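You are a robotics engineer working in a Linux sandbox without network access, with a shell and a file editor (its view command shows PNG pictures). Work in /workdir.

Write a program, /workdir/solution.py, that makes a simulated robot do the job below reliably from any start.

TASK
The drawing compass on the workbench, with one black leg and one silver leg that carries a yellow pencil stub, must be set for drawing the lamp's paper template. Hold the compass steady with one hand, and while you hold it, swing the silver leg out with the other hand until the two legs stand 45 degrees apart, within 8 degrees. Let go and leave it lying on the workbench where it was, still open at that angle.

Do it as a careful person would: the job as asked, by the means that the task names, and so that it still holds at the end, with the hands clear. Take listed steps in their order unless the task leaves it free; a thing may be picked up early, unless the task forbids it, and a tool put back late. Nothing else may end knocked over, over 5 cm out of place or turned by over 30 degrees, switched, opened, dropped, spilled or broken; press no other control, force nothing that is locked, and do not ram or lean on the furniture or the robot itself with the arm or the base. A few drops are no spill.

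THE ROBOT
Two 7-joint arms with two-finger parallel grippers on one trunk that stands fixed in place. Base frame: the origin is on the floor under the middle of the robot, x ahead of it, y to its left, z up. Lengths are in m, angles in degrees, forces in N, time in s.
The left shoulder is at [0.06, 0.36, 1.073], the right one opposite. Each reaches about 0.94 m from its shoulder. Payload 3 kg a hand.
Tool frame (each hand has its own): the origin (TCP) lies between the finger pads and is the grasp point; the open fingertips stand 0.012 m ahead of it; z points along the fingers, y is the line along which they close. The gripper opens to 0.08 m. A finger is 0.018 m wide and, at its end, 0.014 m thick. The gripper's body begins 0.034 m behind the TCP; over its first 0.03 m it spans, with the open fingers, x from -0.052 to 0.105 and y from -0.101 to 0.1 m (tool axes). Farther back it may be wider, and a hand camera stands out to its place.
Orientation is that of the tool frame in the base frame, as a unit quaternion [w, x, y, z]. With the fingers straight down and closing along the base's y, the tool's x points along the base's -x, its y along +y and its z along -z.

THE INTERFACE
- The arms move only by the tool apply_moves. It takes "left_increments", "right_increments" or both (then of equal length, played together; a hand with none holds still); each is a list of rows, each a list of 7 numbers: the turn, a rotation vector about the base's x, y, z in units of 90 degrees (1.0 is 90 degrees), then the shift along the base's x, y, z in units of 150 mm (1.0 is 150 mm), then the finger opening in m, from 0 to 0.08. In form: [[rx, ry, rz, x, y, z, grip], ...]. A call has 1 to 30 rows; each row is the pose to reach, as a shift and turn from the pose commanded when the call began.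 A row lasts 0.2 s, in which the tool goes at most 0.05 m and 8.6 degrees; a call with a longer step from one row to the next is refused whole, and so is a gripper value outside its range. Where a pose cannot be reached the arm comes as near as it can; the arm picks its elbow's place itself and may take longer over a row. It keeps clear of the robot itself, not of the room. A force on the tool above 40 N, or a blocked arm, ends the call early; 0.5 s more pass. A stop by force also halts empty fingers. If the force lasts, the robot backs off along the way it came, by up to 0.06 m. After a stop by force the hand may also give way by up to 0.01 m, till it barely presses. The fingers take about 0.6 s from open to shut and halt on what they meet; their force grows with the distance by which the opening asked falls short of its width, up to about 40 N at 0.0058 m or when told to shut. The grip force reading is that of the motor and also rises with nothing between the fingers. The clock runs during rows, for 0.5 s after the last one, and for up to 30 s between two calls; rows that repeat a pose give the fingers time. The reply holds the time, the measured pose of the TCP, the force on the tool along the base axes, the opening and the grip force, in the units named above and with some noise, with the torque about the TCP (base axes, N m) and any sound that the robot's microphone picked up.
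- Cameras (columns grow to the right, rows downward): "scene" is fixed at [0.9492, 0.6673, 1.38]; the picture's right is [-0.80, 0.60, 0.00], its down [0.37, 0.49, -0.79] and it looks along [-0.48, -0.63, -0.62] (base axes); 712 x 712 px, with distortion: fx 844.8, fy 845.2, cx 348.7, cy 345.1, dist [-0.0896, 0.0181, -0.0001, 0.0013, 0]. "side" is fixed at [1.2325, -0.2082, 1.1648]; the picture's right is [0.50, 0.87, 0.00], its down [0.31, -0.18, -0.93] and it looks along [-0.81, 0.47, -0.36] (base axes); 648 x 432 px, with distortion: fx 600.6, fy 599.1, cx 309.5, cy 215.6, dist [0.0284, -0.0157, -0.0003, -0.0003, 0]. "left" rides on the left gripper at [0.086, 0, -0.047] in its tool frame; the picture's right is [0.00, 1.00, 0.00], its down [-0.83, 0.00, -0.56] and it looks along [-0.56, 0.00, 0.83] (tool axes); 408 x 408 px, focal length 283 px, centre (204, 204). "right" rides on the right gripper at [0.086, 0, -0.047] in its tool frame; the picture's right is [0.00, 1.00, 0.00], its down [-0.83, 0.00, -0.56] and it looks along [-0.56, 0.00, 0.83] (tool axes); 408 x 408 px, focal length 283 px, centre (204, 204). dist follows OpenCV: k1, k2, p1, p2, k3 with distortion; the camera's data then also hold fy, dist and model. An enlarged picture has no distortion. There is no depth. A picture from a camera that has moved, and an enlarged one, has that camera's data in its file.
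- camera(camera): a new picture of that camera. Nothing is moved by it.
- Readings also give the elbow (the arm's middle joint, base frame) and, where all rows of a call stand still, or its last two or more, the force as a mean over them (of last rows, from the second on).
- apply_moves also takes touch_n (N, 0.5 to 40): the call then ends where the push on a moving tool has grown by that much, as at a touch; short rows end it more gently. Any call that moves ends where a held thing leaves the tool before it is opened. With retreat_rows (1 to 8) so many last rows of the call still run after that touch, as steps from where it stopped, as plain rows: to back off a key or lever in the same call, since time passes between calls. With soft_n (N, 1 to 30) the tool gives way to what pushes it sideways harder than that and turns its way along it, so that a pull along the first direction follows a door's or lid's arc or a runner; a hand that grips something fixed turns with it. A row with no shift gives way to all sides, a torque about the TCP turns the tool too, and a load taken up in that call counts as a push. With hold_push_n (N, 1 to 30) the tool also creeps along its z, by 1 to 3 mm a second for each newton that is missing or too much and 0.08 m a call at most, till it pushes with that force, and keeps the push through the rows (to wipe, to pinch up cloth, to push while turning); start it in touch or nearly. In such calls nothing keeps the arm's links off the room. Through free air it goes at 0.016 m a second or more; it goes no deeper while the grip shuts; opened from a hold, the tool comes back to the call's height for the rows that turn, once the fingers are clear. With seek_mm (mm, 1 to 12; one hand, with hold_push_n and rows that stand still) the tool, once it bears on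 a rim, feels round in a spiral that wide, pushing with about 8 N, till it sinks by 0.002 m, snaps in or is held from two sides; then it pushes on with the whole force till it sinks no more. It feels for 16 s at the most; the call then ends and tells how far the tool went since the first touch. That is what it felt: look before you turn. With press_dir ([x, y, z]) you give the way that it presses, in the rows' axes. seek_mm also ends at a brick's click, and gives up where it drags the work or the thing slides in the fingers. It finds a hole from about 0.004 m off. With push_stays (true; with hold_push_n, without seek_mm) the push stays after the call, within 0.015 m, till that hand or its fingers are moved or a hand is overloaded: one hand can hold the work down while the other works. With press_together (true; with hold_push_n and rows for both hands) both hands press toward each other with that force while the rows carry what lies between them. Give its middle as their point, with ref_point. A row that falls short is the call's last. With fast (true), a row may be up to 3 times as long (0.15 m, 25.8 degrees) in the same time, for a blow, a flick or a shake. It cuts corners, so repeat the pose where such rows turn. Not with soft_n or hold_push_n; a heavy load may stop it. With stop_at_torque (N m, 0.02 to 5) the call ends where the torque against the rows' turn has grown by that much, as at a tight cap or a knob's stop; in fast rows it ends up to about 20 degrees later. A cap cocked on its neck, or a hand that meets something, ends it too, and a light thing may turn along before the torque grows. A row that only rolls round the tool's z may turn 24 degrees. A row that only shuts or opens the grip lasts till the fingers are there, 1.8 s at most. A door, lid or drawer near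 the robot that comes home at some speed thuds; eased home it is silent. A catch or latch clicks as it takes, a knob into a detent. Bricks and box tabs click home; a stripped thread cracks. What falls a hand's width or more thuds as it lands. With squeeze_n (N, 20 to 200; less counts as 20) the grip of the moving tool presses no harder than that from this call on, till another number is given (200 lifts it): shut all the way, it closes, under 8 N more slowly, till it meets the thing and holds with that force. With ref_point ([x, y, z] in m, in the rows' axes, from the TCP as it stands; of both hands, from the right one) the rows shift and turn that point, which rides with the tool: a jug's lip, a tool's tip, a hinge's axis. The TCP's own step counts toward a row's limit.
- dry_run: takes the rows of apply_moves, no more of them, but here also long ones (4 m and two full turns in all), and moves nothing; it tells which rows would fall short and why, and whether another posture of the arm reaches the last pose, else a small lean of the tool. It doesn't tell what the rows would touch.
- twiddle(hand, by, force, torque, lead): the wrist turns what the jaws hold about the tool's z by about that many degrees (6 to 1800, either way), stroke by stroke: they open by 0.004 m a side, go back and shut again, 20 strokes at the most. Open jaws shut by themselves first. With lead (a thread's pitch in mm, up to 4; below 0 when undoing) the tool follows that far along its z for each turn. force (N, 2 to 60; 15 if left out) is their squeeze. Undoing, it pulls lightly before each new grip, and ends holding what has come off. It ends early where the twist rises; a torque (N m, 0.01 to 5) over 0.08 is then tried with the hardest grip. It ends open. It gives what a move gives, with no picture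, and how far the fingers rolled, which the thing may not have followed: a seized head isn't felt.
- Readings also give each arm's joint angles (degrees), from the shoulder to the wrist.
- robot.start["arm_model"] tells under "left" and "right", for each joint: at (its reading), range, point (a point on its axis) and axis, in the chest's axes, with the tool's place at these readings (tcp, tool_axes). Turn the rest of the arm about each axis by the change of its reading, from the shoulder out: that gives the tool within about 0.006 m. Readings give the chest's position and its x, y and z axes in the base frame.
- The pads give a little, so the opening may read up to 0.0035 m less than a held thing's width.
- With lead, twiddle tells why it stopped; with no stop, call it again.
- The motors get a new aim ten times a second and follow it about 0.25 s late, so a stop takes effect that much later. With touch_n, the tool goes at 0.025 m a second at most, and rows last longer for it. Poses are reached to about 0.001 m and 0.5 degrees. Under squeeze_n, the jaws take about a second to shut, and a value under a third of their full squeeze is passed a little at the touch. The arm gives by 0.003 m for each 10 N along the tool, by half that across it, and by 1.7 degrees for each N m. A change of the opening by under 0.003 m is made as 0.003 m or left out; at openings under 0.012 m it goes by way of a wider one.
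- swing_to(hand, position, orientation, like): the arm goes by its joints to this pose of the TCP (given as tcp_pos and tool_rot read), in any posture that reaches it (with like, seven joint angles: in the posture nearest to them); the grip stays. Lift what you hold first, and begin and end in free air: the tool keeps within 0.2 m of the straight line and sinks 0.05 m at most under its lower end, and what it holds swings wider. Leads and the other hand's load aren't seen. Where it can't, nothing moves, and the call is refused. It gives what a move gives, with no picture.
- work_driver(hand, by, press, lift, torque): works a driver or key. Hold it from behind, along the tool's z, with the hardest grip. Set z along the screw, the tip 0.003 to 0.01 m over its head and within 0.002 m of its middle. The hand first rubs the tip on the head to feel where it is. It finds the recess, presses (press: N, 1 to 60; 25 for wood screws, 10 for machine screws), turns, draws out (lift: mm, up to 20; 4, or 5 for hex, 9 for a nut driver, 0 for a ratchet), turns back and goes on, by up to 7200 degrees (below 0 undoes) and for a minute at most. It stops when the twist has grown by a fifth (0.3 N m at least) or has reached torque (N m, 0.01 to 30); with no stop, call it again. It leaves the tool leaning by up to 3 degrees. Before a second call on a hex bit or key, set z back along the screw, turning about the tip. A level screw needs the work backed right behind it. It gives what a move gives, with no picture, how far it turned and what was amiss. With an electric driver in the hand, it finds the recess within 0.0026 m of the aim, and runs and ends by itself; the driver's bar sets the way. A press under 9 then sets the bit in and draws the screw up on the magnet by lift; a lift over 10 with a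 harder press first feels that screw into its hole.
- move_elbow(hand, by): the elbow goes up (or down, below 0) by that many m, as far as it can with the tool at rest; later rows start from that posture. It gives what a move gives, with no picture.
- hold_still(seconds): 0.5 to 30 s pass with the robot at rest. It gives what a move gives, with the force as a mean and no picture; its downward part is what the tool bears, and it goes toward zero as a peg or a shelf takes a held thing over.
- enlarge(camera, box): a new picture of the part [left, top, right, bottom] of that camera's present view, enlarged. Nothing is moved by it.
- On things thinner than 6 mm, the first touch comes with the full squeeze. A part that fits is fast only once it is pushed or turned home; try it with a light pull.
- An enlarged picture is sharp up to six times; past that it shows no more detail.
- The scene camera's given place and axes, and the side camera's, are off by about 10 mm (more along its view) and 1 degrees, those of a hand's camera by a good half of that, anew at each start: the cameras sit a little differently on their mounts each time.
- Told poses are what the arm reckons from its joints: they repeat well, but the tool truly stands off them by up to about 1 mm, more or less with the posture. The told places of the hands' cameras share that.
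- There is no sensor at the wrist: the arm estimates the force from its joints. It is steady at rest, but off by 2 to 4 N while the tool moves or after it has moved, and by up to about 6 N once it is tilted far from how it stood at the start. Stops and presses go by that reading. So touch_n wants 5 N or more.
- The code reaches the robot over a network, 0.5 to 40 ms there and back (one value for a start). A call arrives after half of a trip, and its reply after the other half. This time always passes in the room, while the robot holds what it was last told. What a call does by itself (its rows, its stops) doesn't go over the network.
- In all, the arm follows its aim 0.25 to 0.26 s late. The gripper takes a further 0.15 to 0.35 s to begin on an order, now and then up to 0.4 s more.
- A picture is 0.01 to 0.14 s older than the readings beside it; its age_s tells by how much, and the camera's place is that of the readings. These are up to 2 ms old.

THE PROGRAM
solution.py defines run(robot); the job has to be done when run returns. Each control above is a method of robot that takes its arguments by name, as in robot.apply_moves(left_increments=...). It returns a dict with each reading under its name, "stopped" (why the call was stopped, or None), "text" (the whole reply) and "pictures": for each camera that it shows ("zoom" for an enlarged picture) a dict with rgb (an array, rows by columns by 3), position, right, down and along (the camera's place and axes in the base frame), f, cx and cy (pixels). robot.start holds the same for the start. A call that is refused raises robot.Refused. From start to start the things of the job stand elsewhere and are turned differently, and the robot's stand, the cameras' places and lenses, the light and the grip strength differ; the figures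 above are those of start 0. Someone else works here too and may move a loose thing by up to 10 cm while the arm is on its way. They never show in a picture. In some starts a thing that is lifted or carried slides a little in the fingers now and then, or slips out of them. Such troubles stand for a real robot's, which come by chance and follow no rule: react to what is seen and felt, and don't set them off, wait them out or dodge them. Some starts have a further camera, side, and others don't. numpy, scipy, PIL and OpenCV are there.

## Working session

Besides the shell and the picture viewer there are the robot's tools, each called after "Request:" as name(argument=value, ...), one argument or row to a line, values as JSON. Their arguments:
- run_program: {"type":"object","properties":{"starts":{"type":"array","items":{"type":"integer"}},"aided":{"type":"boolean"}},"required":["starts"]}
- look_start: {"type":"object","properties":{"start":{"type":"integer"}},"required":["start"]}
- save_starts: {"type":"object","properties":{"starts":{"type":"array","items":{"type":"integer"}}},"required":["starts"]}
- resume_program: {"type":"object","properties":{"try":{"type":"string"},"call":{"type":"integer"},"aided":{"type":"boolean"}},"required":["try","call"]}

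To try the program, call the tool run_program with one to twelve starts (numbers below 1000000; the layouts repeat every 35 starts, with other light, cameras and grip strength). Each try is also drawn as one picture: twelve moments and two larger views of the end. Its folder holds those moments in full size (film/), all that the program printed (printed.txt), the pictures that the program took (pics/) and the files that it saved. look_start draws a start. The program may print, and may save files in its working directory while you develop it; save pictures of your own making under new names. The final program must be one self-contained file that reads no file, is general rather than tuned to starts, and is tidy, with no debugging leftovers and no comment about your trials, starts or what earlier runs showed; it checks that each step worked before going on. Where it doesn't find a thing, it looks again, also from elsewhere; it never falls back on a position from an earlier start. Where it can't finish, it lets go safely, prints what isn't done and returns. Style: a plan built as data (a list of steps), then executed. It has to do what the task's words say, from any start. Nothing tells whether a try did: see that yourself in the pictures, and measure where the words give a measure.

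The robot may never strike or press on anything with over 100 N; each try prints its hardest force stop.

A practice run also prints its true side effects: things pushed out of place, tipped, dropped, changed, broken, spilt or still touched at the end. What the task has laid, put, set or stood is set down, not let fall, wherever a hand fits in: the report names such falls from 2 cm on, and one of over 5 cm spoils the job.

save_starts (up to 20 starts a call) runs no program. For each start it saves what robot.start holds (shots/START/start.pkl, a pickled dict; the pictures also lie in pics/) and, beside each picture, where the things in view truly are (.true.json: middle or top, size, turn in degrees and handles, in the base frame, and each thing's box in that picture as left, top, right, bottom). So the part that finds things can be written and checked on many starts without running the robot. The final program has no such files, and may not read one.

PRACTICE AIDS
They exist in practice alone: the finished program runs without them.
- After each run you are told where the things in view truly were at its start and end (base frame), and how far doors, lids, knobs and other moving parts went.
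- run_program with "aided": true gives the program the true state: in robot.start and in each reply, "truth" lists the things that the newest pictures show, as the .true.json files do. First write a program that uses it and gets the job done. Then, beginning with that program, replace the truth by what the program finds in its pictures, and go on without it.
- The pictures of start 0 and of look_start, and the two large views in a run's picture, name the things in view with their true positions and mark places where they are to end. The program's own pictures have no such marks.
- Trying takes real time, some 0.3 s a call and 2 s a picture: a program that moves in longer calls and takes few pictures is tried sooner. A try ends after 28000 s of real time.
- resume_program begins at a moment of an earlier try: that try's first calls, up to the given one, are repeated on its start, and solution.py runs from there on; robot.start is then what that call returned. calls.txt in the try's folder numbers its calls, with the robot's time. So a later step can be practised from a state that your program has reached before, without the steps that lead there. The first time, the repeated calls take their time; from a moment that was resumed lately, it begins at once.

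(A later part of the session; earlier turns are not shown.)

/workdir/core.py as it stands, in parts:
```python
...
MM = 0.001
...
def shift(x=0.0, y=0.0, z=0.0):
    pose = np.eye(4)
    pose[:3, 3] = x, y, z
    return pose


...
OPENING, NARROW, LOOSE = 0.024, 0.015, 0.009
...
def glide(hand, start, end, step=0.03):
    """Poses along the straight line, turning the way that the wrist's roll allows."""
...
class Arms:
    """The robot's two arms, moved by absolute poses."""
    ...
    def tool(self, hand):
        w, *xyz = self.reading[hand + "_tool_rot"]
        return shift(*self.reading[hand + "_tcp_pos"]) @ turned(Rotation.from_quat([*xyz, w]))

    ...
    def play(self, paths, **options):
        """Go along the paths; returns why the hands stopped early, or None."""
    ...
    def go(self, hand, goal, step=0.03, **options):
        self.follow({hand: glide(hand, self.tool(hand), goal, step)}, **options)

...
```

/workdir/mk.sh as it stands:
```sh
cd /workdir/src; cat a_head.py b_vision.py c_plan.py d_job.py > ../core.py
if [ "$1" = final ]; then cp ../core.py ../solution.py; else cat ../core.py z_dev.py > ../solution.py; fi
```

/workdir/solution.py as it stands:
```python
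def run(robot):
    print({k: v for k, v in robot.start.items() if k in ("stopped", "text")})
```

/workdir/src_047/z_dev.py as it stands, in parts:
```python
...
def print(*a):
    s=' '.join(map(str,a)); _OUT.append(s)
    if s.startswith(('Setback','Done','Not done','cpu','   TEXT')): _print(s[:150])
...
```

Request:
resume_program(
  try="049_start711",
  call=52,
)

```text
start 711: the program ran to its end; ended at 98 s after 0 calls; force stops 1, the hardest at 40 N; side effects: compass was pushed out of place; compass leg is still touched; picture: runs/051_start711/film.png
truly, at the start (base frame, m): drawing compass middle [0.773, 0.11, 0.786], turned -171.0 degrees; compass leg middle [0.755, 0.131, 0.786], turned to 12.0 degrees (shut 0.0, open 75.0); teaspoon middle [0.98, -0.115, 0.787], turned -8.0 degrees; paper sheet middle [1.005, -0.35, 0.78], its own corners [[0.897, -0.204, 0.78], [0.903, -0.5, 0.78], [1.112, -0.497, 0.78], [1.107, -0.2, 0.78]], 100% lying open
truly, at the end (base frame, m): drawing compass middle [0.717, 0.091, 0.786], turned 118.0 degrees; compass leg middle [0.77, 0.11, 0.786], turned to 43.9 degrees (shut 0.0, open 75.0); small powder cup middle [1.023, 0.178, 0.796], turned -90.0 degrees; pipe lamp body middle [1.008, 0.31, 0.836], turned -114.0 degrees; teaspoon middle [0.98, -0.115, 0.787], turned -8.0 degrees
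truly, parts that move: compass leg turns from 0 (shut) to 75 (open) degrees: 12 at the start, 12 to 43.9 on the way, 43.9 at the end
{'stopped': None, 'text': "clock: 97.8\nleft_tcp_pos: [0.782, 0.1499, 0.7957]\nleft_tool_rot: [0.103, 0.757, 0.632, -0.128]\nleft_force: [0.7, 0.3, 0.8]\nleft_mean force: [0.15, 0.58, 0.64]\nleft_moment: [0.06, 0.05, 0.05]\nleft_gripper_width: 0.0056\nleft_grasp_force: 37.0\nleft_joint angles: [-17.7, 70.0, 47.0, 70.2, -30.6, 55.1, -77.3]\nleft_elbow: [0.38, 0.3979, 1.1279]\nright_tcp_pos: [0.7494, 0.0267, 0.7943]\nright_tool_rot: [-0.062, 0.851, -0.511, -0.103]\nright_force: [0.7, 1.1, -0.8]\nright_mean force: [1.24, 0.93, -0.75]\nright_moment: [-0.07, 0.02, -0.07]\nright_gripper_width: 0.0244\nright_grasp_force: 0.1\nright_joint angles: [20.8, 70.5, 11.7, 47.9, 3.0, 62.9, -94.6]\nright_elbow: [0.358, -0.2291, 1.1019]\nright joints allow a turn about the tool's z of: [220.0, -120.0]\nchest position: [0.0001, 0.0001, 1.0731]\nchest axes: [[1.0, 0.0, 0.0], [0.0, 1.0, 0.0], [0.0, 0.0, 1.0]]\nstops so far: 1, the hardest at 40 N"}
```

Request:
resume_program(
  try="049_start711",
  call=32,
)

```text
start 711: the program ran to its end; ended at 73 s after 0 calls; force stops 1, the hardest at 40 N; side effects: compass was pushed out of place; compass leg is still touched; picture: runs/052_start711/film.png
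truly, at the start (base frame, m): drawing compass middle [0.773, 0.11, 0.786], turned -171.0 degrees; compass leg middle [0.755, 0.131, 0.786], turned to 12.0 degrees (shut 0.0, open 75.0); teaspoon middle [0.98, -0.115, 0.787], turned -8.0 degrees; paper sheet middle [1.005, -0.35, 0.78], its own corners [[0.897, -0.204, 0.78], [0.903, -0.5, 0.78], [1.112, -0.497, 0.78], [1.107, -0.2, 0.78]], 100% lying open
truly, at the end (base frame, m): drawing compass middle [0.714, 0.089, 0.787], turned 119.0 degrees; compass leg middle [0.728, 0.114, 0.786], turned to 12.0 degrees (shut 0.0, open 75.0); teaspoon middle [0.98, -0.115, 0.787], turned -8.0 degrees; small powder cup middle [1.023, 0.178, 0.796], turned -90.0 degrees; pipe lamp body middle [1.008, 0.31, 0.836], turned -114.0 degrees
truly, parts that move: compass leg turns from 0 (shut) to 75 (open) degrees: 12 at the start, 12 to 12 on the way, 12 at the end
{'stopped': "stopped in row 12 (right hand): the force on the tool changed by as much as was asked; the commanded pose now lies on the row's line, as far along as the tool got", 'text': "clock: 72.7\nleft_tcp_pos: [0.717, 0.1544, 0.7954]\nleft_tool_rot: [0.137, 0.551, 0.818, -0.094]\nleft_force: [1.2, 0.9, 1.2]\nleft_moment: [0.05, 0.3, 0.02]\nleft_gripper_width: 0.0056\nleft_grasp_force: 37.0\nleft_joint angles: [-22.4, 54.3, 40.3, 100.8, -31.6, 27.8, -38.7]\nleft_elbow: [0.351, 0.4229, 1.206]\nright_tcp_pos: [0.7499, 0.0252, 0.7939]\nright_tool_rot: [-0.059, 0.856, -0.504, -0.102]\nright_force: [0.0, 0.0, 0.8]\nright_moment: [0.01, -0.01, -0.1]\nright_gripper_width: 0.0241\nright_grasp_force: 0.1\nright_joint angles: [20.9, 70.8, 11.6, 47.2, 2.9, 63.5, -95.5]\nright_elbow: [0.3579, -0.2289, 1.1]\nright joints allow a turn about the tool's z of: [220.0, -120.0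]\nchest position: [0.0001, 0.0001, 1.0731]\nchest axes: [[1.0, 0.0, 0.0], [0.0, 1.0, 0.0], [0.0, 0.0, 1.0]]\nstops so far: 1, the hardest at 40 N\nstopped in row 12 (right hand): the force on the tool changed by as much as was asked; the commanded pose now lies on the row's line, as far along as the tool got"}
```

Request:
resume_program(
  try="049_start711",
  call=38,
)

```text
start 711: the program ran to its end; ended at 81 s after 0 calls; force stops 0; side effects: compass was pushed out of place; compass is still touched; compass leg is still touched; picture: runs/053_start711/film.png
truly, at the start (base frame, m): drawing compass middle [0.773, 0.11, 0.786], turned -171.0 degrees; compass leg middle [0.755, 0.131, 0.786], turned to 12.0 degrees (shut 0.0, open 75.0); teaspoon middle [0.98, -0.115, 0.787], turned -8.0 degrees; paper sheet middle [1.005, -0.35, 0.78], its own corners [[0.897, -0.204, 0.78], [0.903, -0.5, 0.78], [1.112, -0.497, 0.78], [1.107, -0.2, 0.78]], 100% lying open
truly, at the end (base frame, m): drawing compass middle [0.713, 0.092, 0.786], turned 118.0 degrees; compass leg middle [0.727, 0.117, 0.786], turned to 12.0 degrees (shut 0.0, open 75.0); teaspoon middle [0.98, -0.115, 0.787], turned -8.0 degrees; small powder cup middle [1.023, 0.178, 0.796], turned -90.0 degrees; pipe lamp body middle [1.008, 0.31, 0.836], turned -114.0 degrees; eraser middle [1.14, -0.11, 0.786], turned -20.0 degrees
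truly, parts that move: compass leg turns from 0 (shut) to 75 (open) degrees: 12 at the start, 12 to 12 on the way, 12 at the end
{'stopped': "stopped in row 7 (right hand): the force on the tool changed by as much as was asked; the commanded pose now lies on the row's line, as far along as the tool got", 'text': "clock: 81.2\nleft_tcp_pos: [0.7168, 0.1572, 0.7955]\nleft_tool_rot: [0.136, 0.553, 0.816, -0.094]\nleft_force: [-0.7, 2.9, -0.6]\nleft_moment: [0.08, 0.08, -0.09]\nleft_gripper_width: 0.0056\nleft_grasp_force: 37.0\nleft_joint angles: [-22.8, 54.2, 40.5, 100.9, -31.6, 28.1, -39.2]\nleft_elbow: [0.351, 0.4239, 1.207]\nright_tcp_pos: [0.7478, 0.0281, 0.7947]\nright_tool_rot: [-0.062, 0.854, -0.506, -0.102]\nright_force: [1.8, -1.2, 0.5]\nright_moment: [0.1, -0.01, -0.12]\nright_gripper_width: 0.009\nright_grasp_force: 0.2\nright_joint angles: [20.9, 70.0, 11.8, 48.7, 3.0, 62.4, -95.1]\nright_elbow: [0.3569, -0.2289, 1.105]\nright joints allow a turn about the tool's z of: [220.0, -120.0]\nchest position: [0.0001, 0.0001, 1.0731]\nchest axes: [[1.0, 0.0, 0.0], [0.0, 1.0, 0.0], [0.0, 0.0, 1.0]]\nstops so far: 1, the hardest at 40 N\nstopped in row 7 (right hand): the force on the tool changed by as much as was asked; the commanded pose now lies on the row's line, as far along as the tool got"}
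```

Request:
resume_program(
  try="049_start711",
  call=31,
)

```text
start 711: the program ran to its end; ended at 70 s after 0 calls; force stops 1, the hardest at 40 N; side effects: compass was pushed out of place; compass leg is still touched; picture: runs/054_start711/film.png
truly, at the start (base frame, m): drawing compass middle [0.773, 0.11, 0.786], turned -171.0 degrees; compass leg middle [0.755, 0.131, 0.786], turned to 12.0 degrees (shut 0.0, open 75.0); teaspoon middle [0.98, -0.115, 0.787], turned -8.0 degrees; paper sheet middle [1.005, -0.35, 0.78], its own corners [[0.897, -0.204, 0.78], [0.903, -0.5, 0.78], [1.112, -0.497, 0.78], [1.107, -0.2, 0.78]], 100% lying open
truly, at the end (base frame, m): drawing compass middle [0.714, 0.089, 0.787], turned 119.0 degrees; compass leg middle [0.728, 0.114, 0.786], turned to 12.0 degrees (shut 0.0, open 75.0); teaspoon middle [0.98, -0.115, 0.787], turned -8.0 degrees; small powder cup middle [1.023, 0.178, 0.796], turned -90.0 degrees; pipe lamp body middle [1.008, 0.31, 0.836], turned -114.0 degrees
truly, parts that move: compass leg turns from 0 (shut) to 75 (open) degrees: 12 at the start, 12 to 12 on the way, 12 at the end
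{'stopped': None, 'text': "clock: 69.8\nleft_tcp_pos: [0.7172, 0.1543, 0.7953]\nleft_tool_rot: [0.137, 0.551, 0.818, -0.095]\nleft_force: [1.0, 0.5, 3.0]\nleft_moment: [0.01, 0.25, 0.04]\nleft_gripper_width: 0.0056\nleft_grasp_force: 37.0\nleft_joint angles: [-22.4, 54.3, 40.4, 100.8, -31.6, 27.7, -38.7]\nleft_elbow: [0.352, 0.4229, 1.206]\nright_tcp_pos: [0.7492, 0.0252, 0.8101]\nright_tool_rot: [-0.063, 0.855, -0.503, -0.105]\nright_force: [1.1, 0.1, 0.5]\nright_moment: [-0.08, 0.02, -0.03]\nright_gripper_width: 0.0241\nright_grasp_force: 0.1\nright_joint angles: [20.4, 68.4, 11.9, 49.5, 3.4, 63.6, -95.6]\nright_elbow: [0.3569, -0.2309, 1.114]\nright joints allow a turn about the tool's z of: [220.0, -120.0]\nchest position: [0.0, 0.0001, 1.0731]\nchest axes: [[1.0, 0.0, 0.0001], [0.0, 1.0, 0.0], [-0.0001, 0.0, 1.0]]\nstops so far: 1, the hardest at 40 N"}
```

Request:
resume_program(
  try="049_start711",
  call=20,
)

```text
start 711: the program ran to its end; ended at 47 s after 0 calls; force stops 1, the hardest at 40 N; side effects: none; picture: runs/055_start711/film.png
truly, at the start (base frame, m): drawing compass middle [0.773, 0.11, 0.786], turned -171.0 degrees; compass leg middle [0.755, 0.131, 0.786], turned to 12.0 degrees (shut 0.0, open 75.0); teaspoon middle [0.98, -0.115, 0.787], turned -8.0 degrees; paper sheet middle [1.005, -0.35, 0.78], its own corners [[0.897, -0.204, 0.78], [0.903, -0.5, 0.78], [1.112, -0.497, 0.78], [1.107, -0.2, 0.78]], 100% lying open
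truly, at the end (base frame, m): drawing compass middle [0.773, 0.11, 0.786], turned -171.0 degrees; compass leg middle [0.755, 0.131, 0.786], turned to 12.0 degrees (shut 0.0, open 75.0); small powder cup middle [1.023, 0.178, 0.796], turned -90.0 degrees; pipe lamp body middle [1.008, 0.31, 0.836], turned -114.0 degrees; teaspoon middle [0.98, -0.115, 0.787], turned -8.0 degrees
truly, parts that move: compass leg turns from 0 (shut) to 75 (open) degrees: 12 at the start, 12 to 12 on the way, 12 at the end
{'stopped': 'stopped in row 11 (left hand): the force on the tool passed its limit at 40 N (the readings are from after the stop); the commanded pose is now the measured one', 'text': "clock: 47.4\nleft_tcp_pos: [0.7125, 0.1343, 0.7944]\nleft_tool_rot: [0.162, -0.02, 0.987, 0.003]\nleft_force: [0.5, 0.3, 0.3]\nleft_moment: [0.07, 0.04, 0.14]\nleft_gripper_width: 0.0244\nleft_grasp_force: 0.0\nleft_joint angles: [16.5, 42.6, 1.6, 104.8, -26.3, 16.6, 44.1]\nleft_elbow: [0.323, 0.2799, 1.25]\nright_tcp_pos: [0.4197, -0.4497, 1.0598]\nright_tool_rot: [0.0, 0.0, 1.0, 0.0]\nright_force: [0.3, 0.5, -0.8]\nright_moment: [-0.05, 0.04, -0.13]\nright_gripper_width: 0.0241\nright_grasp_force: 0.1\nright_joint angles: [-4.3, -31.2, -9.1, 150.7, -5.4, 60.4, -9.4]\nright_elbow: [-0.0351, -0.3658, 1.3849]\nleft joints allow a turn about the tool's z of: [270.0, -130.0]\nchest position: [0.0001, 0.0001, 1.0731]\nchest axes: [[1.0, 0.0, 0.0], [0.0, 1.0, 0.0], [0.0, 0.0, 1.0]]\nstops so far: 1, the hardest at 40 N\nstopped in row 11 (left hand): the force on the tool passed its limit at 40 N (the readings are from after the stop); the commanded pose is now the measured one"}
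```

Request:
resume_program(
  try="049_start711",
  call=24,
)

```text
start 711: the program ran to its end; ended at 53 s after 0 calls; force stops 1, the hardest at 40 N; side effects: compass leg is still touched; picture: runs/056_start711/film.png
truly, at the start (base frame, m): drawing compass middle [0.773, 0.11, 0.786], turned -171.0 degrees; compass leg middle [0.755, 0.131, 0.786], turned to 12.0 degrees (shut 0.0, open 75.0); teaspoon middle [0.98, -0.115, 0.787], turned -8.0 degrees; paper sheet middle [1.005, -0.35, 0.78], its own corners [[0.897, -0.204, 0.78], [0.903, -0.5, 0.78], [1.112, -0.497, 0.78], [1.107, -0.2, 0.78]], 100% lying open
truly, at the end (base frame, m): drawing compass middle [0.773, 0.11, 0.786], turned -171.0 degrees; compass leg middle [0.755, 0.131, 0.786], turned to 12.0 degrees (shut 0.0, open 75.0); small powder cup middle [1.023, 0.178, 0.796], turned -90.0 degrees; pipe lamp body middle [1.008, 0.31, 0.836], turned -114.0 degrees; teaspoon middle [0.98, -0.115, 0.787], turned -8.0 degrees
truly, parts that move: compass leg turns from 0 (shut) to 75 (open) degrees: 12 at the start, 12 to 12 on the way, 12 at the end
{'stopped': None, 'text': "clock: 52.6\nleft_tcp_pos: [0.7135, 0.1347, 0.7955]\nleft_tool_rot: [0.166, -0.015, 0.986, 0.003]\nleft_force: [0.3, 0.9, -0.3]\nleft_mean force: [0.15, 0.98, -0.2]\nleft_moment: [-0.11, -0.09, 0.15]\nleft_gripper_width: 0.0056\nleft_grasp_force: 37.0\nleft_joint angles: [16.7, 42.5, 1.3, 104.9, -26.6, 16.0, 43.9]\nleft_elbow: [0.322, 0.2789, 1.2499]\nright_tcp_pos: [0.4196, -0.4496, 1.0598]\nright_tool_rot: [0.0, 0.0, 1.0, 0.0]\nright_force: [0.0, 0.2, -0.9]\nright_mean force: [0.04, 0.2, -0.85]\nright_moment: [0.05, 0.05, -0.14]\nright_gripper_width: 0.0241\nright_grasp_force: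 0.0\nright_joint angles: [-4.3, -31.2, -9.1, 150.7, -5.4, 60.4, -9.4]\nright_elbow: [-0.035, -0.3661, 1.3849]\nleft joints allow a turn about the tool's z of: [270.0, -130.0]\nchest position: [0.0001, 0.0001, 1.0731]\nchest axes: [[1.0, 0.0, 0.0], [0.0, 1.0, 0.0], [0.0, 0.0, 1.0]]\nstops so far: 1, the hardest at 40 N"}
```

Request:
resume_program(
  try="049_start711",
  call=27,
)

```text
start 711: the program ran to its end; ended at 61 s after 0 calls; force stops 1, the hardest at 40 N; side effects: compass was pushed out of place; compass leg is still touched; picture: runs/057_start711/film.png
truly, at the start (base frame, m): drawing compass middle [0.773, 0.11, 0.786], turned -171.0 degrees; compass leg middle [0.755, 0.131, 0.786], turned to 12.0 degrees (shut 0.0, open 75.0); teaspoon middle [0.98, -0.115, 0.787], turned -8.0 degrees; paper sheet middle [1.005, -0.35, 0.78], its own corners [[0.897, -0.204, 0.78], [0.903, -0.5, 0.78], [1.112, -0.497, 0.78], [1.107, -0.2, 0.78]], 100% lying open
truly, at the end (base frame, m): drawing compass middle [0.714, 0.09, 0.786], turned 119.0 degrees; compass leg middle [0.728, 0.115, 0.786], turned to 12.0 degrees (shut 0.0, open 75.0); small powder cup middle [1.023, 0.178, 0.796], turned -90.0 degrees; pipe lamp body middle [1.008, 0.31, 0.836], turned -114.0 degrees; teaspoon middle [0.98, -0.115, 0.787], turned -8.0 degrees
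truly, parts that move: compass leg turns from 0 (shut) to 75 (open) degrees: 12 at the start, 12 to 12 on the way, 12 at the end
{'stopped': None, 'text': "clock: 60.6\nleft_tcp_pos: [0.7169, 0.1549, 0.7953]\nleft_tool_rot: [0.137, 0.551, 0.818, -0.095]\nleft_force: [-0.3, 1.6, 3.6]\nleft_moment: [0.08, 0.22, 0.05]\nleft_gripper_width: 0.0056\nleft_grasp_force: 37.0\nleft_joint angles: [-22.6, 54.3, 40.4, 100.8, -31.7, 27.8, -38.7]\nleft_elbow: [0.351, 0.4229, 1.206]\nright_tcp_pos: [0.4197, -0.4496, 1.0598]\nright_tool_rot: [0.0, 0.0, 1.0, 0.0]\nright_force: [1.0, 0.7, -1.1]\nright_moment: [-0.08, 0.07, -0.13]\nright_gripper_width: 0.0241\nright_grasp_force: 0.1\nright_joint angles: [-4.3, -31.2, -9.1, 150.7, -5.4, 60.4, -9.4]\nright_elbow: [-0.0351, -0.3658, 1.3849]\nleft joints allow a turn about the tool's z of: [190.0, -210.0]\nchest position: [0.0, 0.0001, 1.0731]\nchest axes: [[1.0, 0.0, 0.0001], [0.0, 1.0, 0.0], [-0.0001, 0.0, 1.0]]\nstops so far: 1, the hardest at 40 N"}
```

```bash
cd /workdir && cat core.py > solution.py && cat >> solution.py <<'E'


def run(robot):
    arms = Arms.__new__(Arms)
    arms.robot, arms.reading, arms.opening = robot, robot.start, {"left": OPENING, "right": OPENING}
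    top = arms.tool("left")
    def at(z):
        return shift(z=z - top[2, 3]) @ top
    for step in (2.0, 1.0):
        for limit in (5, 10, 15, 22, 30):
            out = []
            for k in range(4):
                arms.go("left", at(0.8005 + 0.0005 * k))
                goal = at(0.7932 if limit > 5 else 0.786)
                why = arms.play({"left": glide("left", arms.tool("left"), goal, step * MM)}, touch_n=limit)
                out.append(("-" if not why else "LIMIT" if "limit" in why else "touch", round(arms.tool("left")[2, 3] * 1e3, 1), arms.reading["left_force"][2]))
            print(step, limit, out)
    arms.go("left", top)
E
sed -i 's/round(arms.tool("left")\[2, 3\] \* 1e3, 1)/round(float(arms.tool("left")[2, 3]) * 1e3, 1)/' solution.py
```

```text
(no output)
```

Request:
resume_program(
  try="049_start711",
  call=19,
)

```text
start 711: the program ran to its end; ended at 151 s after 81 calls; force stops 0; side effects: none; picture: runs/058_start711/film.png
truly, at the start (base frame, m): drawing compass middle [0.773, 0.11, 0.786], turned -171.0 degrees; compass leg middle [0.755, 0.131, 0.786], turned to 12.0 degrees (shut 0.0, open 75.0); teaspoon middle [0.98, -0.115, 0.787], turned -8.0 degrees; paper sheet middle [1.005, -0.35, 0.78], its own corners [[0.897, -0.204, 0.78], [0.903, -0.5, 0.78], [1.112, -0.497, 0.78], [1.107, -0.2, 0.78]], 100% lying open
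truly, at the end (base frame, m): drawing compass middle [0.773, 0.11, 0.786], turned -171.0 degrees; compass leg middle [0.755, 0.131, 0.786], turned to 12.0 degrees (shut 0.0, open 75.0); small powder cup middle [1.023, 0.178, 0.796], turned -90.0 degrees; pipe lamp body middle [1.008, 0.31, 0.836], turned -114.0 degrees; teaspoon middle [0.98, -0.115, 0.787], turned -8.0 degrees
truly, parts that move: compass leg turns from 0 (shut) to 75 (open) degrees: 12 at the start, 12 to 12 on the way, 12 at the end
2.0 5 [('touch', 794.6, 0.2), ('touch', 794.6, 0.9), ('touch', 794.7, 0.3), ('touch', 794.5, 2.2)]
2.0 10 [('-', 794.6, 3.0), ('-', 794.7, 2.4), ('-', 794.5, 2.4), ('-', 794.8, 2.8)]
2.0 15 [('-', 794.7, 3.0), ('-', 794.5, 2.7), ('-', 794.7, 3.8), ('-', 794.7, 1.4)]
2.0 22 [('-', 794.6, 2.2), ('-', 794.4, 2.2), ('-', 794.6, 3.3), ('-', 794.5, 3.5)]
2.0 30 [('-', 794.8, 3.0), ('-', 794.6, 4.3), ('-', 794.7, 1.8), ('-', 794.5, 2.5)]
1.0 5 [('touch', 794.7, 0.5), ('touch', 794.6, 0.3), ('touch', 794.5, 0.4), ('touch', 795.0, 1.3)]
1.0 10 [('-', 794.6, 1.4), ('-', 794.5, 2.6), ('-', 794.6, 2.6), ('-', 794.7, 2.8)]
1.0 15 [('-', 794.5, 2.1), ('-', 794.6, 2.7), ('-', 794.7, 2.5), ('-', 794.8, 3.4)]
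1.0 22 [('-', 794.6, 3.1), ('-', 794.6, 2.8), ('-', 794.3, 1.5), ('-', 794.8, 4.4)]
1.0 30 [('-', 794.7, 3.4), ('-', 794.6, 3.6), ('-', 794.6, 3.6), ('-', 794.4, 2.6)]
```

```bash
cd /workdir && python3 - <<'E'
s=open('solution.py').read()
s=s.replace("for limit in (5, 10, 15, 22, 30):","for limit in (16, 22, 30):").replace("for k in range(4):","for k in range(8):").replace("0.8005 + 0.0005 * k","0.8025 + 0.0003 * k").replace("0.7932 if limit > 5 else 0.786","0.7906")
s=s.replace(', round(float(arms.tool("left")[2, 3]) * 1e3, 1)','')
open('solution.py','w').write(s)
E
```

```text
(no output)
```

Request:
resume_program(
  try="049_start711",
  call=19,
)

```text
start 711: the program ran to its end; ended at 184 s after 97 calls; force stops 0; side effects: none; picture: runs/059_start711/film.png
truly, at the start (base frame, m): drawing compass middle [0.773, 0.11, 0.786], turned -171.0 degrees; compass leg middle [0.755, 0.131, 0.786], turned to 12.0 degrees (shut 0.0, open 75.0); teaspoon middle [0.98, -0.115, 0.787], turned -8.0 degrees; paper sheet middle [1.005, -0.35, 0.78], its own corners [[0.897, -0.204, 0.78], [0.903, -0.5, 0.78], [1.112, -0.497, 0.78], [1.107, -0.2, 0.78]], 100% lying open
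truly, at the end (base frame, m): drawing compass middle [0.773, 0.11, 0.786], turned -171.0 degrees; compass leg middle [0.755, 0.131, 0.786], turned to 12.0 degrees (shut 0.0, open 75.0); small powder cup middle [1.023, 0.178, 0.796], turned -90.0 degrees; pipe lamp body middle [1.008, 0.31, 0.836], turned -114.0 degrees; teaspoon middle [0.98, -0.115, 0.787], turned -8.0 degrees
truly, parts that move: compass leg turns from 0 (shut) to 75 (open) degrees: 12 at the start, 12 to 12 on the way, 12 at the end
2.0 16 [('-', 7.8), ('-', 7.0), ('-', 7.7), ('-', 7.5), ('-', 8.9), ('-', 8.4), ('-', 6.7), ('-', 5.7)]
2.0 22 [('-', 6.1), ('-', 7.2), ('-', 7.8), ('-', 6.3), ('-', 8.2), ('-', 8.2), ('-', 6.9), ('-', 8.1)]
2.0 30 [('-', 9.3), ('-', 7.0), ('-', 5.6), ('-', 8.0), ('-', 5.6), ('-', 7.5), ('-', 4.5), ('-', 8.1)]
1.0 16 [('-', 6.6), ('-', 8.2), ('-', 7.3), ('-', 8.1), ('-', 6.0), ('-', 8.6), ('-', 6.4), ('-', 8.1)]
1.0 22 [('-', 7.2), ('-', 6.4), ('-', 5.9), ('-', 7.4), ('-', 10.0), ('-', 7.8), ('-', 7.6), ('-', 7.3)]
1.0 30 [('-', 8.0), ('-', 8.2), ('-', 8.9), ('-', 6.5), ('-', 7.9), ('-', 5.2), ('-', 10.1), ('-', 7.9)]
```

```bash
cd /workdir && sh mk.sh final && md5sum solution.py && cmp solution.py runs/049_start711/solution.py && echo same
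```

```text
9c982c481c55bac79d00155525a7b70e  solution.py
same
```

Request:
run_program(
  starts=[712,713,714,715,716,717,718,719,720,721,722,723],
)

```text
start 712: the program ran to its end; ended at 136 s after 69 calls; force stops 0; side effects: none; picture: runs/060_start712/film.png
truly, at the start (base frame, m): drawing compass middle [0.723, -0.108, 0.786], turned 7.0 degrees; compass leg middle [0.741, -0.13, 0.786], turned to 12.0 degrees (shut 0.0, open 75.0); pencil middle [0.847, -0.535, 0.784], turned 4.0 degrees
truly, at the end (base frame, m): drawing compass middle [0.723, -0.105, 0.786], turned 7.0 degrees; compass leg middle [0.721, -0.163, 0.786], turned to 45.7 degrees (shut 0.0, open 75.0)
truly, parts that move: compass leg turns from 0 (shut) to 75 (open) degrees: 12 at the start, 12 to 45.7 on the way, 45.7 at the end
Done: the compass lies in its place, open at 46 degrees of the 45 wanted.

start 713: the program ran to its end; ended at 135 s after 70 calls; force stops 0; side effects: none; picture: runs/060_start713/film.png
truly, at the start (base frame, m): drawing compass middle [0.772, -0.044, 0.786], turned -132.0 degrees; compass leg middle [0.744, -0.039, 0.786], turned to 12.0 degrees (shut 0.0, open 75.0)
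truly, at the end (base frame, m): drawing compass middle [0.772, -0.046, 0.786], turned -135.0 degrees; compass leg middle [0.739, 0.0, 0.786], turned to 43.9 degrees (shut 0.0, open 75.0)
truly, parts that move: compass leg turns from 0 (shut) to 75 (open) degrees: 12 at the start, 12 to 43.9 on the way, 43.9 at the end
Done: the compass lies in its place, open at 44 degrees of the 45 wanted.

start 714: the program ran to its end; ended at 137 s after 70 calls; force stops 0; side effects: none; picture: runs/060_start714/film.png
truly, at the start (base frame, m): drawing compass middle [0.668, 0.113, 0.786], turned -172.0 degrees; compass leg middle [0.65, 0.135, 0.786], turned to 12.0 degrees (shut 0.0, open 75.0); teaspoon middle [0.93, -0.065, 0.787], turned -8.0 degrees; paper sheet middle [0.955, -0.3, 0.78], its own corners [[0.847, -0.153, 0.78], [0.853, -0.45, 0.78], [1.063, -0.447, 0.78], [1.057, -0.15, 0.78]], 100% lying open
truly, at the end (base frame, m): drawing compass middle [0.674, 0.113, 0.786], turned -170.0 degrees; compass leg middle [0.674, 0.173, 0.786], turned to 47.4 degrees (shut 0.0, open 75.0)
truly, parts that move: compass leg turns from 0 (shut) to 75 (open) degrees: 12 at the start, 12 to 47.4 on the way, 47.4 at the end
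Done: the compass lies in its place, open at 47 degrees of the 45 wanted.

start 715: the program ran to its end; ended at 133 s after 68 calls; force stops 0; side effects: none; picture: runs/060_start715/film.png
truly, at the start (base frame, m): drawing compass middle [0.706, -0.105, 0.786], turned 142.0 degrees; compass leg middle [0.709, -0.077, 0.786], turned to 12.0 degrees (shut 0.0, open 75.0)
truly, at the end (base frame, m): drawing compass middle [0.703, -0.104, 0.786], turned 142.0 degrees; compass leg middle [0.747, -0.064, 0.786], turned to 47.5 degrees (shut 0.0, open 75.0)
truly, parts that move: compass leg turns from 0 (shut) to 75 (open) degrees: 12 at the start, 11.4 to 47.5 on the way, 47.5 at the end
Done: the compass lies in its place, open at 48 degrees of the 45 wanted.

start 716: the program ran to its end; ended at 146 s after 70 calls; force stops 0; side effects: none; picture: runs/060_start716/film.png
truly, at the start (base frame, m): drawing compass middle [0.871, -0.038, 0.786], turned -12.0 degrees; compass leg middle [0.881, -0.065, 0.786], turned to 12.0 degrees (shut 0.0, open 75.0)
truly, at the end (base frame, m): drawing compass middle [0.876, -0.037, 0.786], turned -12.0 degrees; compass leg middle [0.854, -0.091, 0.786], turned to 46.6 degrees (shut 0.0, open 75.0)
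truly, parts that move: compass leg turns from 0 (shut) to 75 (open) degrees: 12 at the start, 12 to 46.6 on the way, 46.6 at the end
Done: the compass lies in its place, open at 48 degrees of the 45 wanted.

start 717: the program ran to its end; ended at 140 s after 81 calls; force stops 0; side effects: none; picture: runs/060_start717/film.png
truly, at the start (base frame, m): drawing compass middle [0.692, -0.067, 0.786], turned -179.0 degrees; compass leg middle [0.677, -0.043, 0.786], turned to 12.0 degrees (shut 0.0, open 75.0); pipe lamp body middle [1.008, 0.31, 0.836], turned -114.0 degrees; small powder cup middle [1.023, 0.178, 0.796], turned -90.0 degrees
truly, at the end (base frame, m): drawing compass middle [0.695, -0.061, 0.786], turned 180.0 degrees; compass leg middle [0.703, -0.006, 0.786], turned to 44.1 degrees (shut 0.0, open 75.0)
truly, parts that move: compass leg turns from 0 (shut) to 75 (open) degrees: 12 at the start, 11.6 to 44.1 on the way, 44.1 at the end
Done: the compass lies in its place, open at 44 degrees of the 45 wanted.

start 718: the program ran to its end; ended at 145 s after 72 calls; force stops 0; side effects: none; picture: runs/060_start718/film.png
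truly, at the start (base frame, m): drawing compass middle [0.763, -0.098, 0.786], turned 52.0 degrees; compass leg middle [0.791, -0.101, 0.786], turned to 12.0 degrees (shut 0.0, open 75.0)
truly, at the end (base frame, m): drawing compass middle [0.766, -0.096, 0.786], turned 51.0 degrees; compass leg middle [0.804, -0.138, 0.786], turned to 44.9 degrees (shut 0.0, open 75.0)
truly, parts that move: compass leg turns from 0 (shut) to 75 (open) degrees: 12 at the start, 12 to 44.9 on the way, 44.9 at the end
Done: the compass lies in its place, open at 45 degrees of the 45 wanted.

start 719: the program ran to its end; ended at 132 s after 68 calls; force stops 0; side effects: none; picture: runs/060_start719/film.png
truly, at the start (base frame, m): drawing compass middle [0.755, 0.136, 0.786], turned -49.0 degrees; compass leg middle [0.746, 0.109, 0.786], turned to 12.0 degrees (shut 0.0, open 75.0); teaspoon middle [0.93, -0.115, 0.787], turned -8.0 degrees
truly, at the end (base frame, m): drawing compass middle [0.757, 0.135, 0.786], turned -49.0 degrees; compass leg middle [0.706, 0.105, 0.786], turned to 47.2 degrees (shut 0.0, open 75.0)
truly, parts that move: compass leg turns from 0 (shut) to 75 (open) degrees: 12 at the start, 12 to 47.2 on the way, 47.2 at the end
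Done: the compass lies in its place, open at 48 degrees of the 45 wanted.

start 720: the program ran to its end; ended at 143 s after 70 calls; force stops 0; side effects: none; picture: runs/060_start720/film.png
truly, at the start (base frame, m): drawing compass middle [0.806, -0.132, 0.786], turned -166.0 degrees; compass leg middle [0.786, -0.112, 0.786], turned to 12.0 degrees (shut 0.0, open 75.0)
truly, at the end (base frame, m): drawing compass middle [0.815, -0.129, 0.786], turned -163.0 degrees; compass leg middle [0.809, -0.07, 0.786], turned to 47.2 degrees (shut 0.0, open 75.0)
truly, parts that move: compass leg turns from 0 (shut) to 75 (open) degrees: 12 at the start, 12 to 47.2 on the way, 47.2 at the end; kitchen scale tare button slides from 0 (shut) to 2 (open) mm: -0 at the start, -0 to -0 on the way, -0 at the end
Done: the compass lies in its place, open at 48 degrees of the 45 wanted.

start 721: the program ran to its end; ended at 140 s after 70 calls; force stops 0; side effects: none; picture: runs/060_start721/film.png
truly, at the start (base frame, m): drawing compass middle [0.706, 0.168, 0.786], turned -141.0 degrees; compass leg middle [0.679, 0.177, 0.786], turned to 12.0 degrees (shut 0.0, open 75.0)
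truly, at the end (base frame, m): drawing compass middle [0.705, 0.164, 0.786], turned -141.0 degrees; compass leg middle [0.676, 0.212, 0.786], turned to 42.9 degrees (shut 0.0, open 75.0)
truly, parts that move: compass leg turns from 0 (shut) to 75 (open) degrees: 12 at the start, 12 to 42.9 on the way, 42.9 at the end
Done: the compass lies in its place, open at 43 degrees of the 45 wanted.

start 722: the program ran to its end; ended at 128 s after 64 calls; force stops 0; side effects: none; picture: runs/060_start722/film.png
truly, at the start (base frame, m): drawing compass middle [0.709, -0.177, 0.786], turned -47.0 degrees; compass leg middle [0.702, -0.204, 0.786], turned to 12.0 degrees (shut 0.0, open 75.0); teaspoon middle [0.98, -0.115, 0.787], turned -8.0 degrees; small powder cup middle [1.023, 0.178, 0.796], turned -90.0 degrees
truly, at the end (base frame, m): drawing compass middle [0.717, -0.176, 0.786], turned -46.0 degrees; compass leg middle [0.668, -0.208, 0.786], turned to 46.5 degrees (shut 0.0, open 75.0)
truly, parts that move: compass leg turns from 0 (shut) to 75 (open) degrees: 12 at the start, 11.7 to 46.5 on the way, 46.5 at the end
Done: the compass lies in its place, open at 47 degrees of the 45 wanted.

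start 723: the program ran to its end; ended at 135 s after 68 calls; force stops 0; side effects: none; picture: runs/060_start723/film.png
truly, at the start (base frame, m): drawing compass middle [0.756, -0.08, 0.786], turned 100.0 degrees; compass leg middle [0.777, -0.062, 0.786], turned to 12.0 degrees (shut 0.0, open 75.0); pipe lamp body middle [0.958, 0.31, 0.836], turned -114.0 degrees; small powder cup middle [0.973, 0.178, 0.796], turned -90.0 degrees
truly, at the end (base frame, m): drawing compass middle [0.755, -0.079, 0.786], turned 100.0 degrees; compass leg middle [0.811, -0.077, 0.786], turned to 44.2 degrees (shut 0.0, open 75.0)
truly, parts that move: compass leg turns from 0 (shut) to 75 (open) degrees: 12 at the start, 12 to 44.2 on the way, 44.2 at the end; kitchen scale tare button slides from 0 (shut) to 2 (open) mm: -0 at the start, -0 to -0 on the way, -0 at the end
Done: the compass lies in its place, open at 44 degrees of the 45 wanted.
```

Request:
run_program(
  starts=[724,725,726,727,728,729,730,731,732,733,734,738],
)

```text
start 724: the program ran to its end; ended at 140 s after 68 calls; force stops 0; side effects: none; picture: runs/061_start724/film.png
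truly, at the start (base frame, m): drawing compass middle [0.853, 0.01, 0.786], turned -55.0 degrees; compass leg middle [0.841, -0.016, 0.786], turned to 12.0 degrees (shut 0.0, open 75.0); pencil middle [0.851, -0.535, 0.784], turned 4.0 degrees
truly, at the end (base frame, m): drawing compass middle [0.856, 0.008, 0.786], turned -55.0 degrees; compass leg middle [0.804, -0.016, 0.786], turned to 46.3 degrees (shut 0.0, open 75.0)
truly, parts that move: compass leg turns from 0 (shut) to 75 (open) degrees: 12 at the start, 12 to 46.4 on the way, 46.3 at the end
Done: the compass lies in its place, open at 47 degrees of the 45 wanted.

start 725: the program ran to its end; ended at 148 s after 72 calls; force stops 0; side effects: none; picture: runs/061_start725/film.png
truly, at the start (base frame, m): drawing compass middle [0.819, -0.004, 0.786], turned 145.0 degrees; compass leg middle [0.82, 0.025, 0.786], turned to 12.0 degrees (shut 0.0, open 75.0); teaspoon middle [0.98, -0.165, 0.787], turned -8.0 degrees; paper sheet middle [1.005, -0.4, 0.78], its own corners [[0.897, -0.254, 0.78], [0.902, -0.55, 0.78], [1.112, -0.547, 0.78], [1.107, -0.25, 0.78]], 100% lying open
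truly, at the end (base frame, m): drawing compass middle [0.82, 0.0, 0.786], turned 153.0 degrees; compass leg middle [0.854, 0.046, 0.786], turned to 45.5 degrees (shut 0.0, open 75.0)
truly, parts that move: compass leg turns from 0 (shut) to 75 (open) degrees: 12 at the start, 12 to 45.5 on the way, 45.5 at the end
Done: the compass lies in its place, open at 46 degrees of the 45 wanted.

start 726: the program ran to its end; ended at 140 s after 70 calls; force stops 0; side effects: none; picture: runs/061_start726/film.png
truly, at the start (base frame, m): drawing compass middle [0.672, 0.113, 0.786], turned 50.0 degrees; compass leg middle [0.7, 0.108, 0.786], turned to 12.0 degrees (shut 0.0, open 75.0); teaspoon middle [0.93, -0.165, 0.787], turned -8.0 degrees; paper sheet middle [0.955, -0.4, 0.78], its own corners [[0.847, -0.254, 0.78], [0.852, -0.55, 0.78], [1.062, -0.547, 0.78], [1.057, -0.25, 0.78]], 100% lying open
truly, at the end (base frame, m): drawing compass middle [0.67, 0.115, 0.786], turned 51.0 degrees; compass leg middle [0.708, 0.076, 0.786], turned to 42.5 degrees (shut 0.0, open 75.0)
truly, parts that move: compass leg turns from 0 (shut) to 75 (open) degrees: 12 at the start, 11.7 to 42.5 on the way, 42.5 at the end
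Done: the compass lies in its place, open at 43 degrees of the 45 wanted.

start 727: the program ran to its end; ended at 144 s after 72 calls; force stops 0; side effects: none; picture: runs/061_start727/film.png
truly, at the start (base frame, m): drawing compass middle [0.708, -0.095, 0.786], turned -169.0 degrees; compass leg middle [0.689, -0.074, 0.786], turned to 12.0 degrees (shut 0.0, open 75.0)
truly, at the end (base frame, m): drawing compass middle [0.713, -0.089, 0.786], turned -168.0 degrees; compass leg middle [0.711, -0.031, 0.786], turned to 45.9 degrees (shut 0.0, open 75.0)
truly, parts that move: compass leg turns from 0 (shut) to 75 (open) degrees: 12 at the start, 12 to 45.9 on the way, 45.9 at the end; kitchen scale tare button slides from 0 (shut) to 2 (open) mm: -0 at the start, -0 to -0 on the way, -0 at the end
Done: the compass lies in its place, open at 46 degrees of the 45 wanted.

start 728: the program ran to its end; ended at 142 s after 68 calls; force stops 0; side effects: none; picture: runs/061_start728/film.png
truly, at the start (base frame, m): drawing compass middle [0.761, 0.091, 0.786], turned 17.0 degrees; compass leg middle [0.783, 0.072, 0.786], turned to 12.0 degrees (shut 0.0, open 75.0)
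truly, at the end (base frame, m): drawing compass middle [0.77, 0.092, 0.786], turned 17.0 degrees; compass leg middle [0.777, 0.034, 0.786], turned to 46.8 degrees (shut 0.0, open 75.0)
truly, parts that move: compass leg turns from 0 (shut) to 75 (open) degrees: 12 at the start, 11.9 to 46.8 on the way, 46.8 at the end
Done: the compass lies in its place, open at 47 degrees of the 45 wanted.

start 729: the program ran to its end; ended at 134 s after 66 calls; force stops 0; side effects: none; picture: runs/061_start729/film.png
truly, at the start (base frame, m): drawing compass middle [0.777, -0.017, 0.786], turned -97.0 degrees; compass leg middle [0.751, -0.029, 0.786], turned to 12.0 degrees (shut 0.0, open 75.0); pipe lamp body middle [0.958, 0.31, 0.836], turned -114.0 degrees; small powder cup middle [0.973, 0.178, 0.796], turned -90.0 degrees
truly, at the end (base frame, m): drawing compass middle [0.776, -0.022, 0.786], turned -98.0 degrees; compass leg middle [0.721, -0.005, 0.786], turned to 45.4 degrees (shut 0.0, open 75.0)
truly, parts that move: compass leg turns from 0 (shut) to 75 (open) degrees: 12 at the start, 11.8 to 45.4 on the way, 45.4 at the end
Done: the compass lies in its place, open at 45 degrees of the 45 wanted.

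start 730: the program ran to its end; ended at 133 s after 68 calls; force stops 0; side effects: none; picture: runs/061_start730/film.png
truly, at the start (base frame, m): drawing compass middle [0.707, 0.182, 0.786], turned 77.0 degrees; compass leg middle [0.734, 0.191, 0.786], turned to 12.0 degrees (shut 0.0, open 75.0); teaspoon middle [0.98, -0.115, 0.787], turned -8.0 degrees
truly, at the end (base frame, m): drawing compass middle [0.704, 0.184, 0.786], turned 75.0 degrees; compass leg middle [0.756, 0.161, 0.786], turned to 44.8 degrees (shut 0.0, open 75.0)
truly, parts that move: compass leg turns from 0 (shut) to 75 (open) degrees: 12 at the start, 11.5 to 44.8 on the way, 44.8 at the end
Done: the compass lies in its place, open at 45 degrees of the 45 wanted.

start 731: the program ran to its end; ended at 146 s after 72 calls; force stops 0; side effects: none; picture: runs/061_start731/film.png
truly, at the start (base frame, m): drawing compass middle [0.793, -0.079, 0.786], turned 75.0 degrees; compass leg middle [0.821, -0.071, 0.786], turned to 12.0 degrees (shut 0.0, open 75.0)
truly, at the end (base frame, m): drawing compass middle [0.795, -0.075, 0.786], turned 75.0 degrees; compass leg middle [0.848, -0.1, 0.786], turned to 46.2 degrees (shut 0.0, open 75.0)
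truly, parts that move: compass leg turns from 0 (shut) to 75 (open) degrees: 12 at the start, 11.9 to 46.2 on the way, 46.2 at the end
Done: the compass lies in its place, open at 47 degrees of the 45 wanted.

start 732: the program ran to its end; ended at 135 s after 68 calls; force stops 0; side effects: none; picture: runs/061_start732/film.png
truly, at the start (base frame, m): drawing compass middle [0.778, -0.148, 0.786], turned -100.0 degrees; compass leg middle [0.751, -0.158, 0.786], turned to 12.0 degrees (shut 0.0, open 75.0); pipe lamp body middle [1.008, 0.31, 0.836], turned -114.0 degrees; small powder cup middle [1.023, 0.178, 0.796], turned -90.0 degrees
truly, at the end (base frame, m): drawing compass middle [0.778, -0.143, 0.786], turned -97.0 degrees; compass leg middle [0.722, -0.125, 0.786], turned to 47.5 degrees (shut 0.0, open 75.0)
truly, parts that move: compass leg turns from 0 (shut) to 75 (open) degrees: 12 at the start, 12 to 47.6 on the way, 47.5 at the end
Done: the compass lies in its place, open at 47 degrees of the 45 wanted.

start 733: the program ran to its end; ended at 134 s after 68 calls; force stops 0; side effects: none; picture: runs/061_start733/film.png
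truly, at the start (base frame, m): drawing compass middle [0.79, 0.087, 0.786], turned -46.0 degrees; compass leg middle [0.783, 0.059, 0.786], turned to 12.0 degrees (shut 0.0, open 75.0); teaspoon middle [0.93, -0.165, 0.787], turned -8.0 degrees; paper sheet middle [0.955, -0.4, 0.78], its own corners [[0.847, -0.253, 0.78], [0.853, -0.55, 0.78], [1.063, -0.547, 0.78], [1.057, -0.25, 0.78]], 100% lying open; marked pipe middle [0.92, 0.53, 0.848], turned -90.0 degrees
truly, at the end (base frame, m): drawing compass middle [0.792, 0.088, 0.786], turned -46.0 degrees; compass leg middle [0.744, 0.055, 0.786], turned to 46.0 degrees (shut 0.0, open 75.0)
truly, parts that move: compass leg turns from 0 (shut) to 75 (open) degrees: 12 at the start, 11.7 to 46 on the way, 46 at the end
Done: the compass lies in its place, open at 47 degrees of the 45 wanted.

start 734: the program ran to its end; ended at 140 s after 68 calls; force stops 0; side effects: none; picture: runs/061_start734/film.png
truly, at the start (base frame, m): drawing compass middle [0.727, 0.151, 0.786], turned -176.0 degrees; compass leg middle [0.71, 0.174, 0.786], turned to 12.0 degrees (shut 0.0, open 75.0); teaspoon middle [0.93, -0.065, 0.787], turned -8.0 degrees; paper sheet middle [0.955, -0.3, 0.78], its own corners [[0.847, -0.153, 0.78], [0.853, -0.45, 0.78], [1.063, -0.447, 0.78], [1.057, -0.15, 0.78]], 100% lying open; pipe lamp body middle [0.958, 0.36, 0.836], turned -114.0 degrees
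truly, at the end (base frame, m): drawing compass middle [0.731, 0.154, 0.786], turned -176.0 degrees; compass leg middle [0.737, 0.211, 0.786], turned to 45.1 degrees (shut 0.0, open 75.0)
truly, parts that move: compass leg turns from 0 (shut) to 75 (open) degrees: 12 at the start, 12 to 45.1 on the way, 45.1 at the end
Done: the compass lies in its place, open at 45 degrees of the 45 wanted.

start 738: the program ran to its end; ended at 217 s after 96 calls; force stops 0; side effects: none; picture: runs/061_start738/film.png
truly, at the start (base frame, m): drawing compass middle [0.855, -0.02, 0.786], turned -103.0 degrees; compass leg middle [0.828, -0.029, 0.784], turned to 12.0 degrees (shut 0.0, open 75.0)
truly, at the end (base frame, m): drawing compass middle [0.875, -0.019, 0.786], turned -104.0 degrees; compass leg middle [0.824, 0.002, 0.784], turned to 43.7 degrees (shut 0.0, open 75.0)
truly, parts that move: compass leg turns from 0 (shut) to 75 (open) degrees: 12 at the start, 12 to 43.7 on the way, 43.7 at the end
Done: the compass lies in its place, open at 44 degrees of the 45 wanted.
```

```bash
cd /workdir && cmp solution.py runs/061_start738/solution.py && echo "solution.py is the version just tried" && python3 -m py_compile solution.py && awk 'length>120' solution.py | wc -l && grep -nE "open\(|pickle|truth|imwrite|TODO|debug|trial|start [0-9]" solution.py; grep -l Setback runs/049_*/printed.txt runs/060_*/printed.txt runs/061_*/printed.txt; cat runs/049_*/printed.txt runs/060_*/printed.txt runs/061_*/printed.txt | grep -c '^Done'
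```

```text
solution.py is the version just tried
0
36
```

View /workdir/runs/061_start738/film.png

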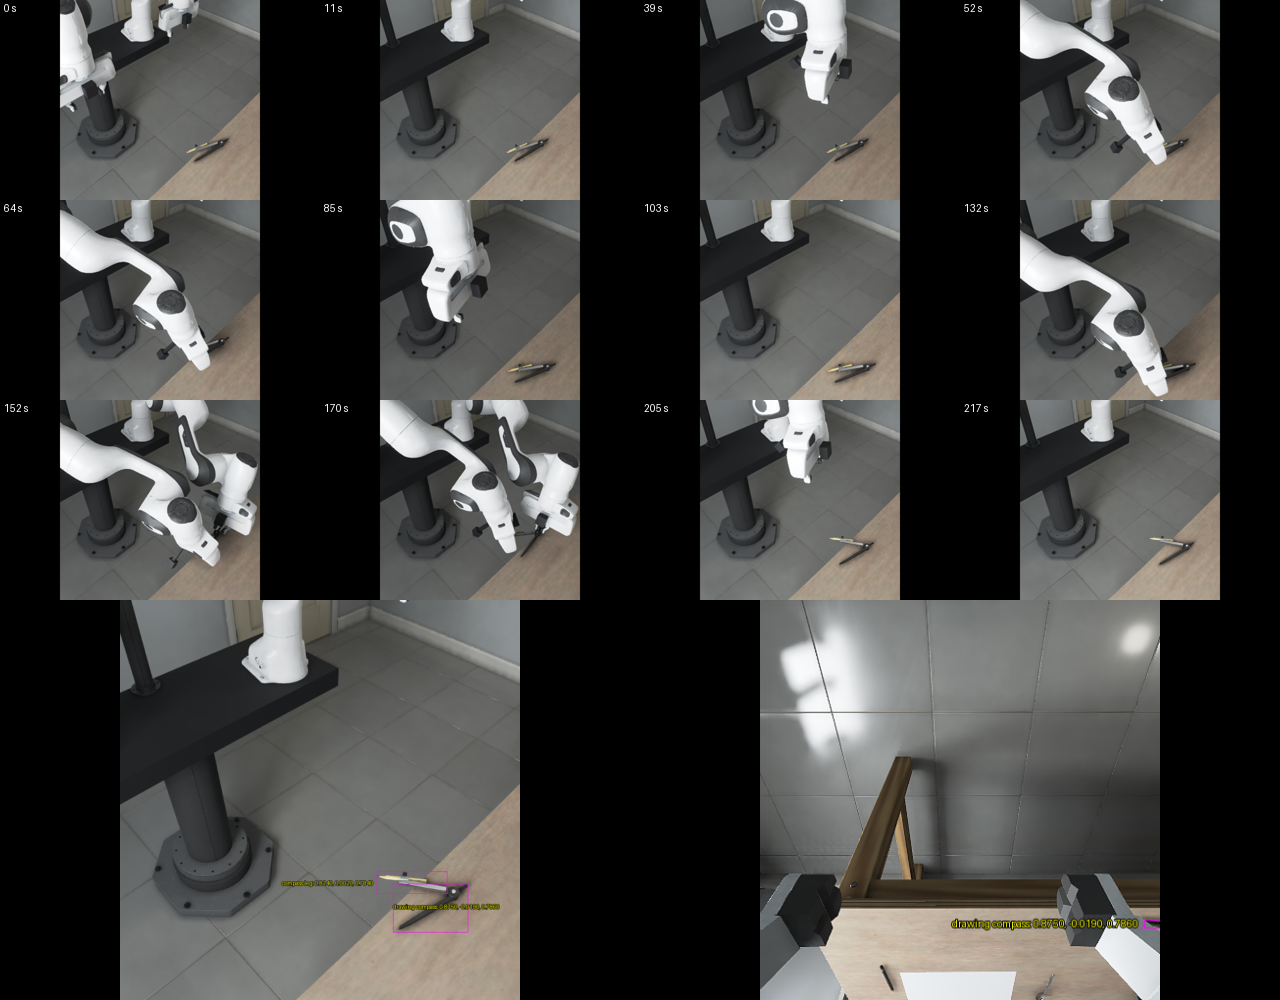

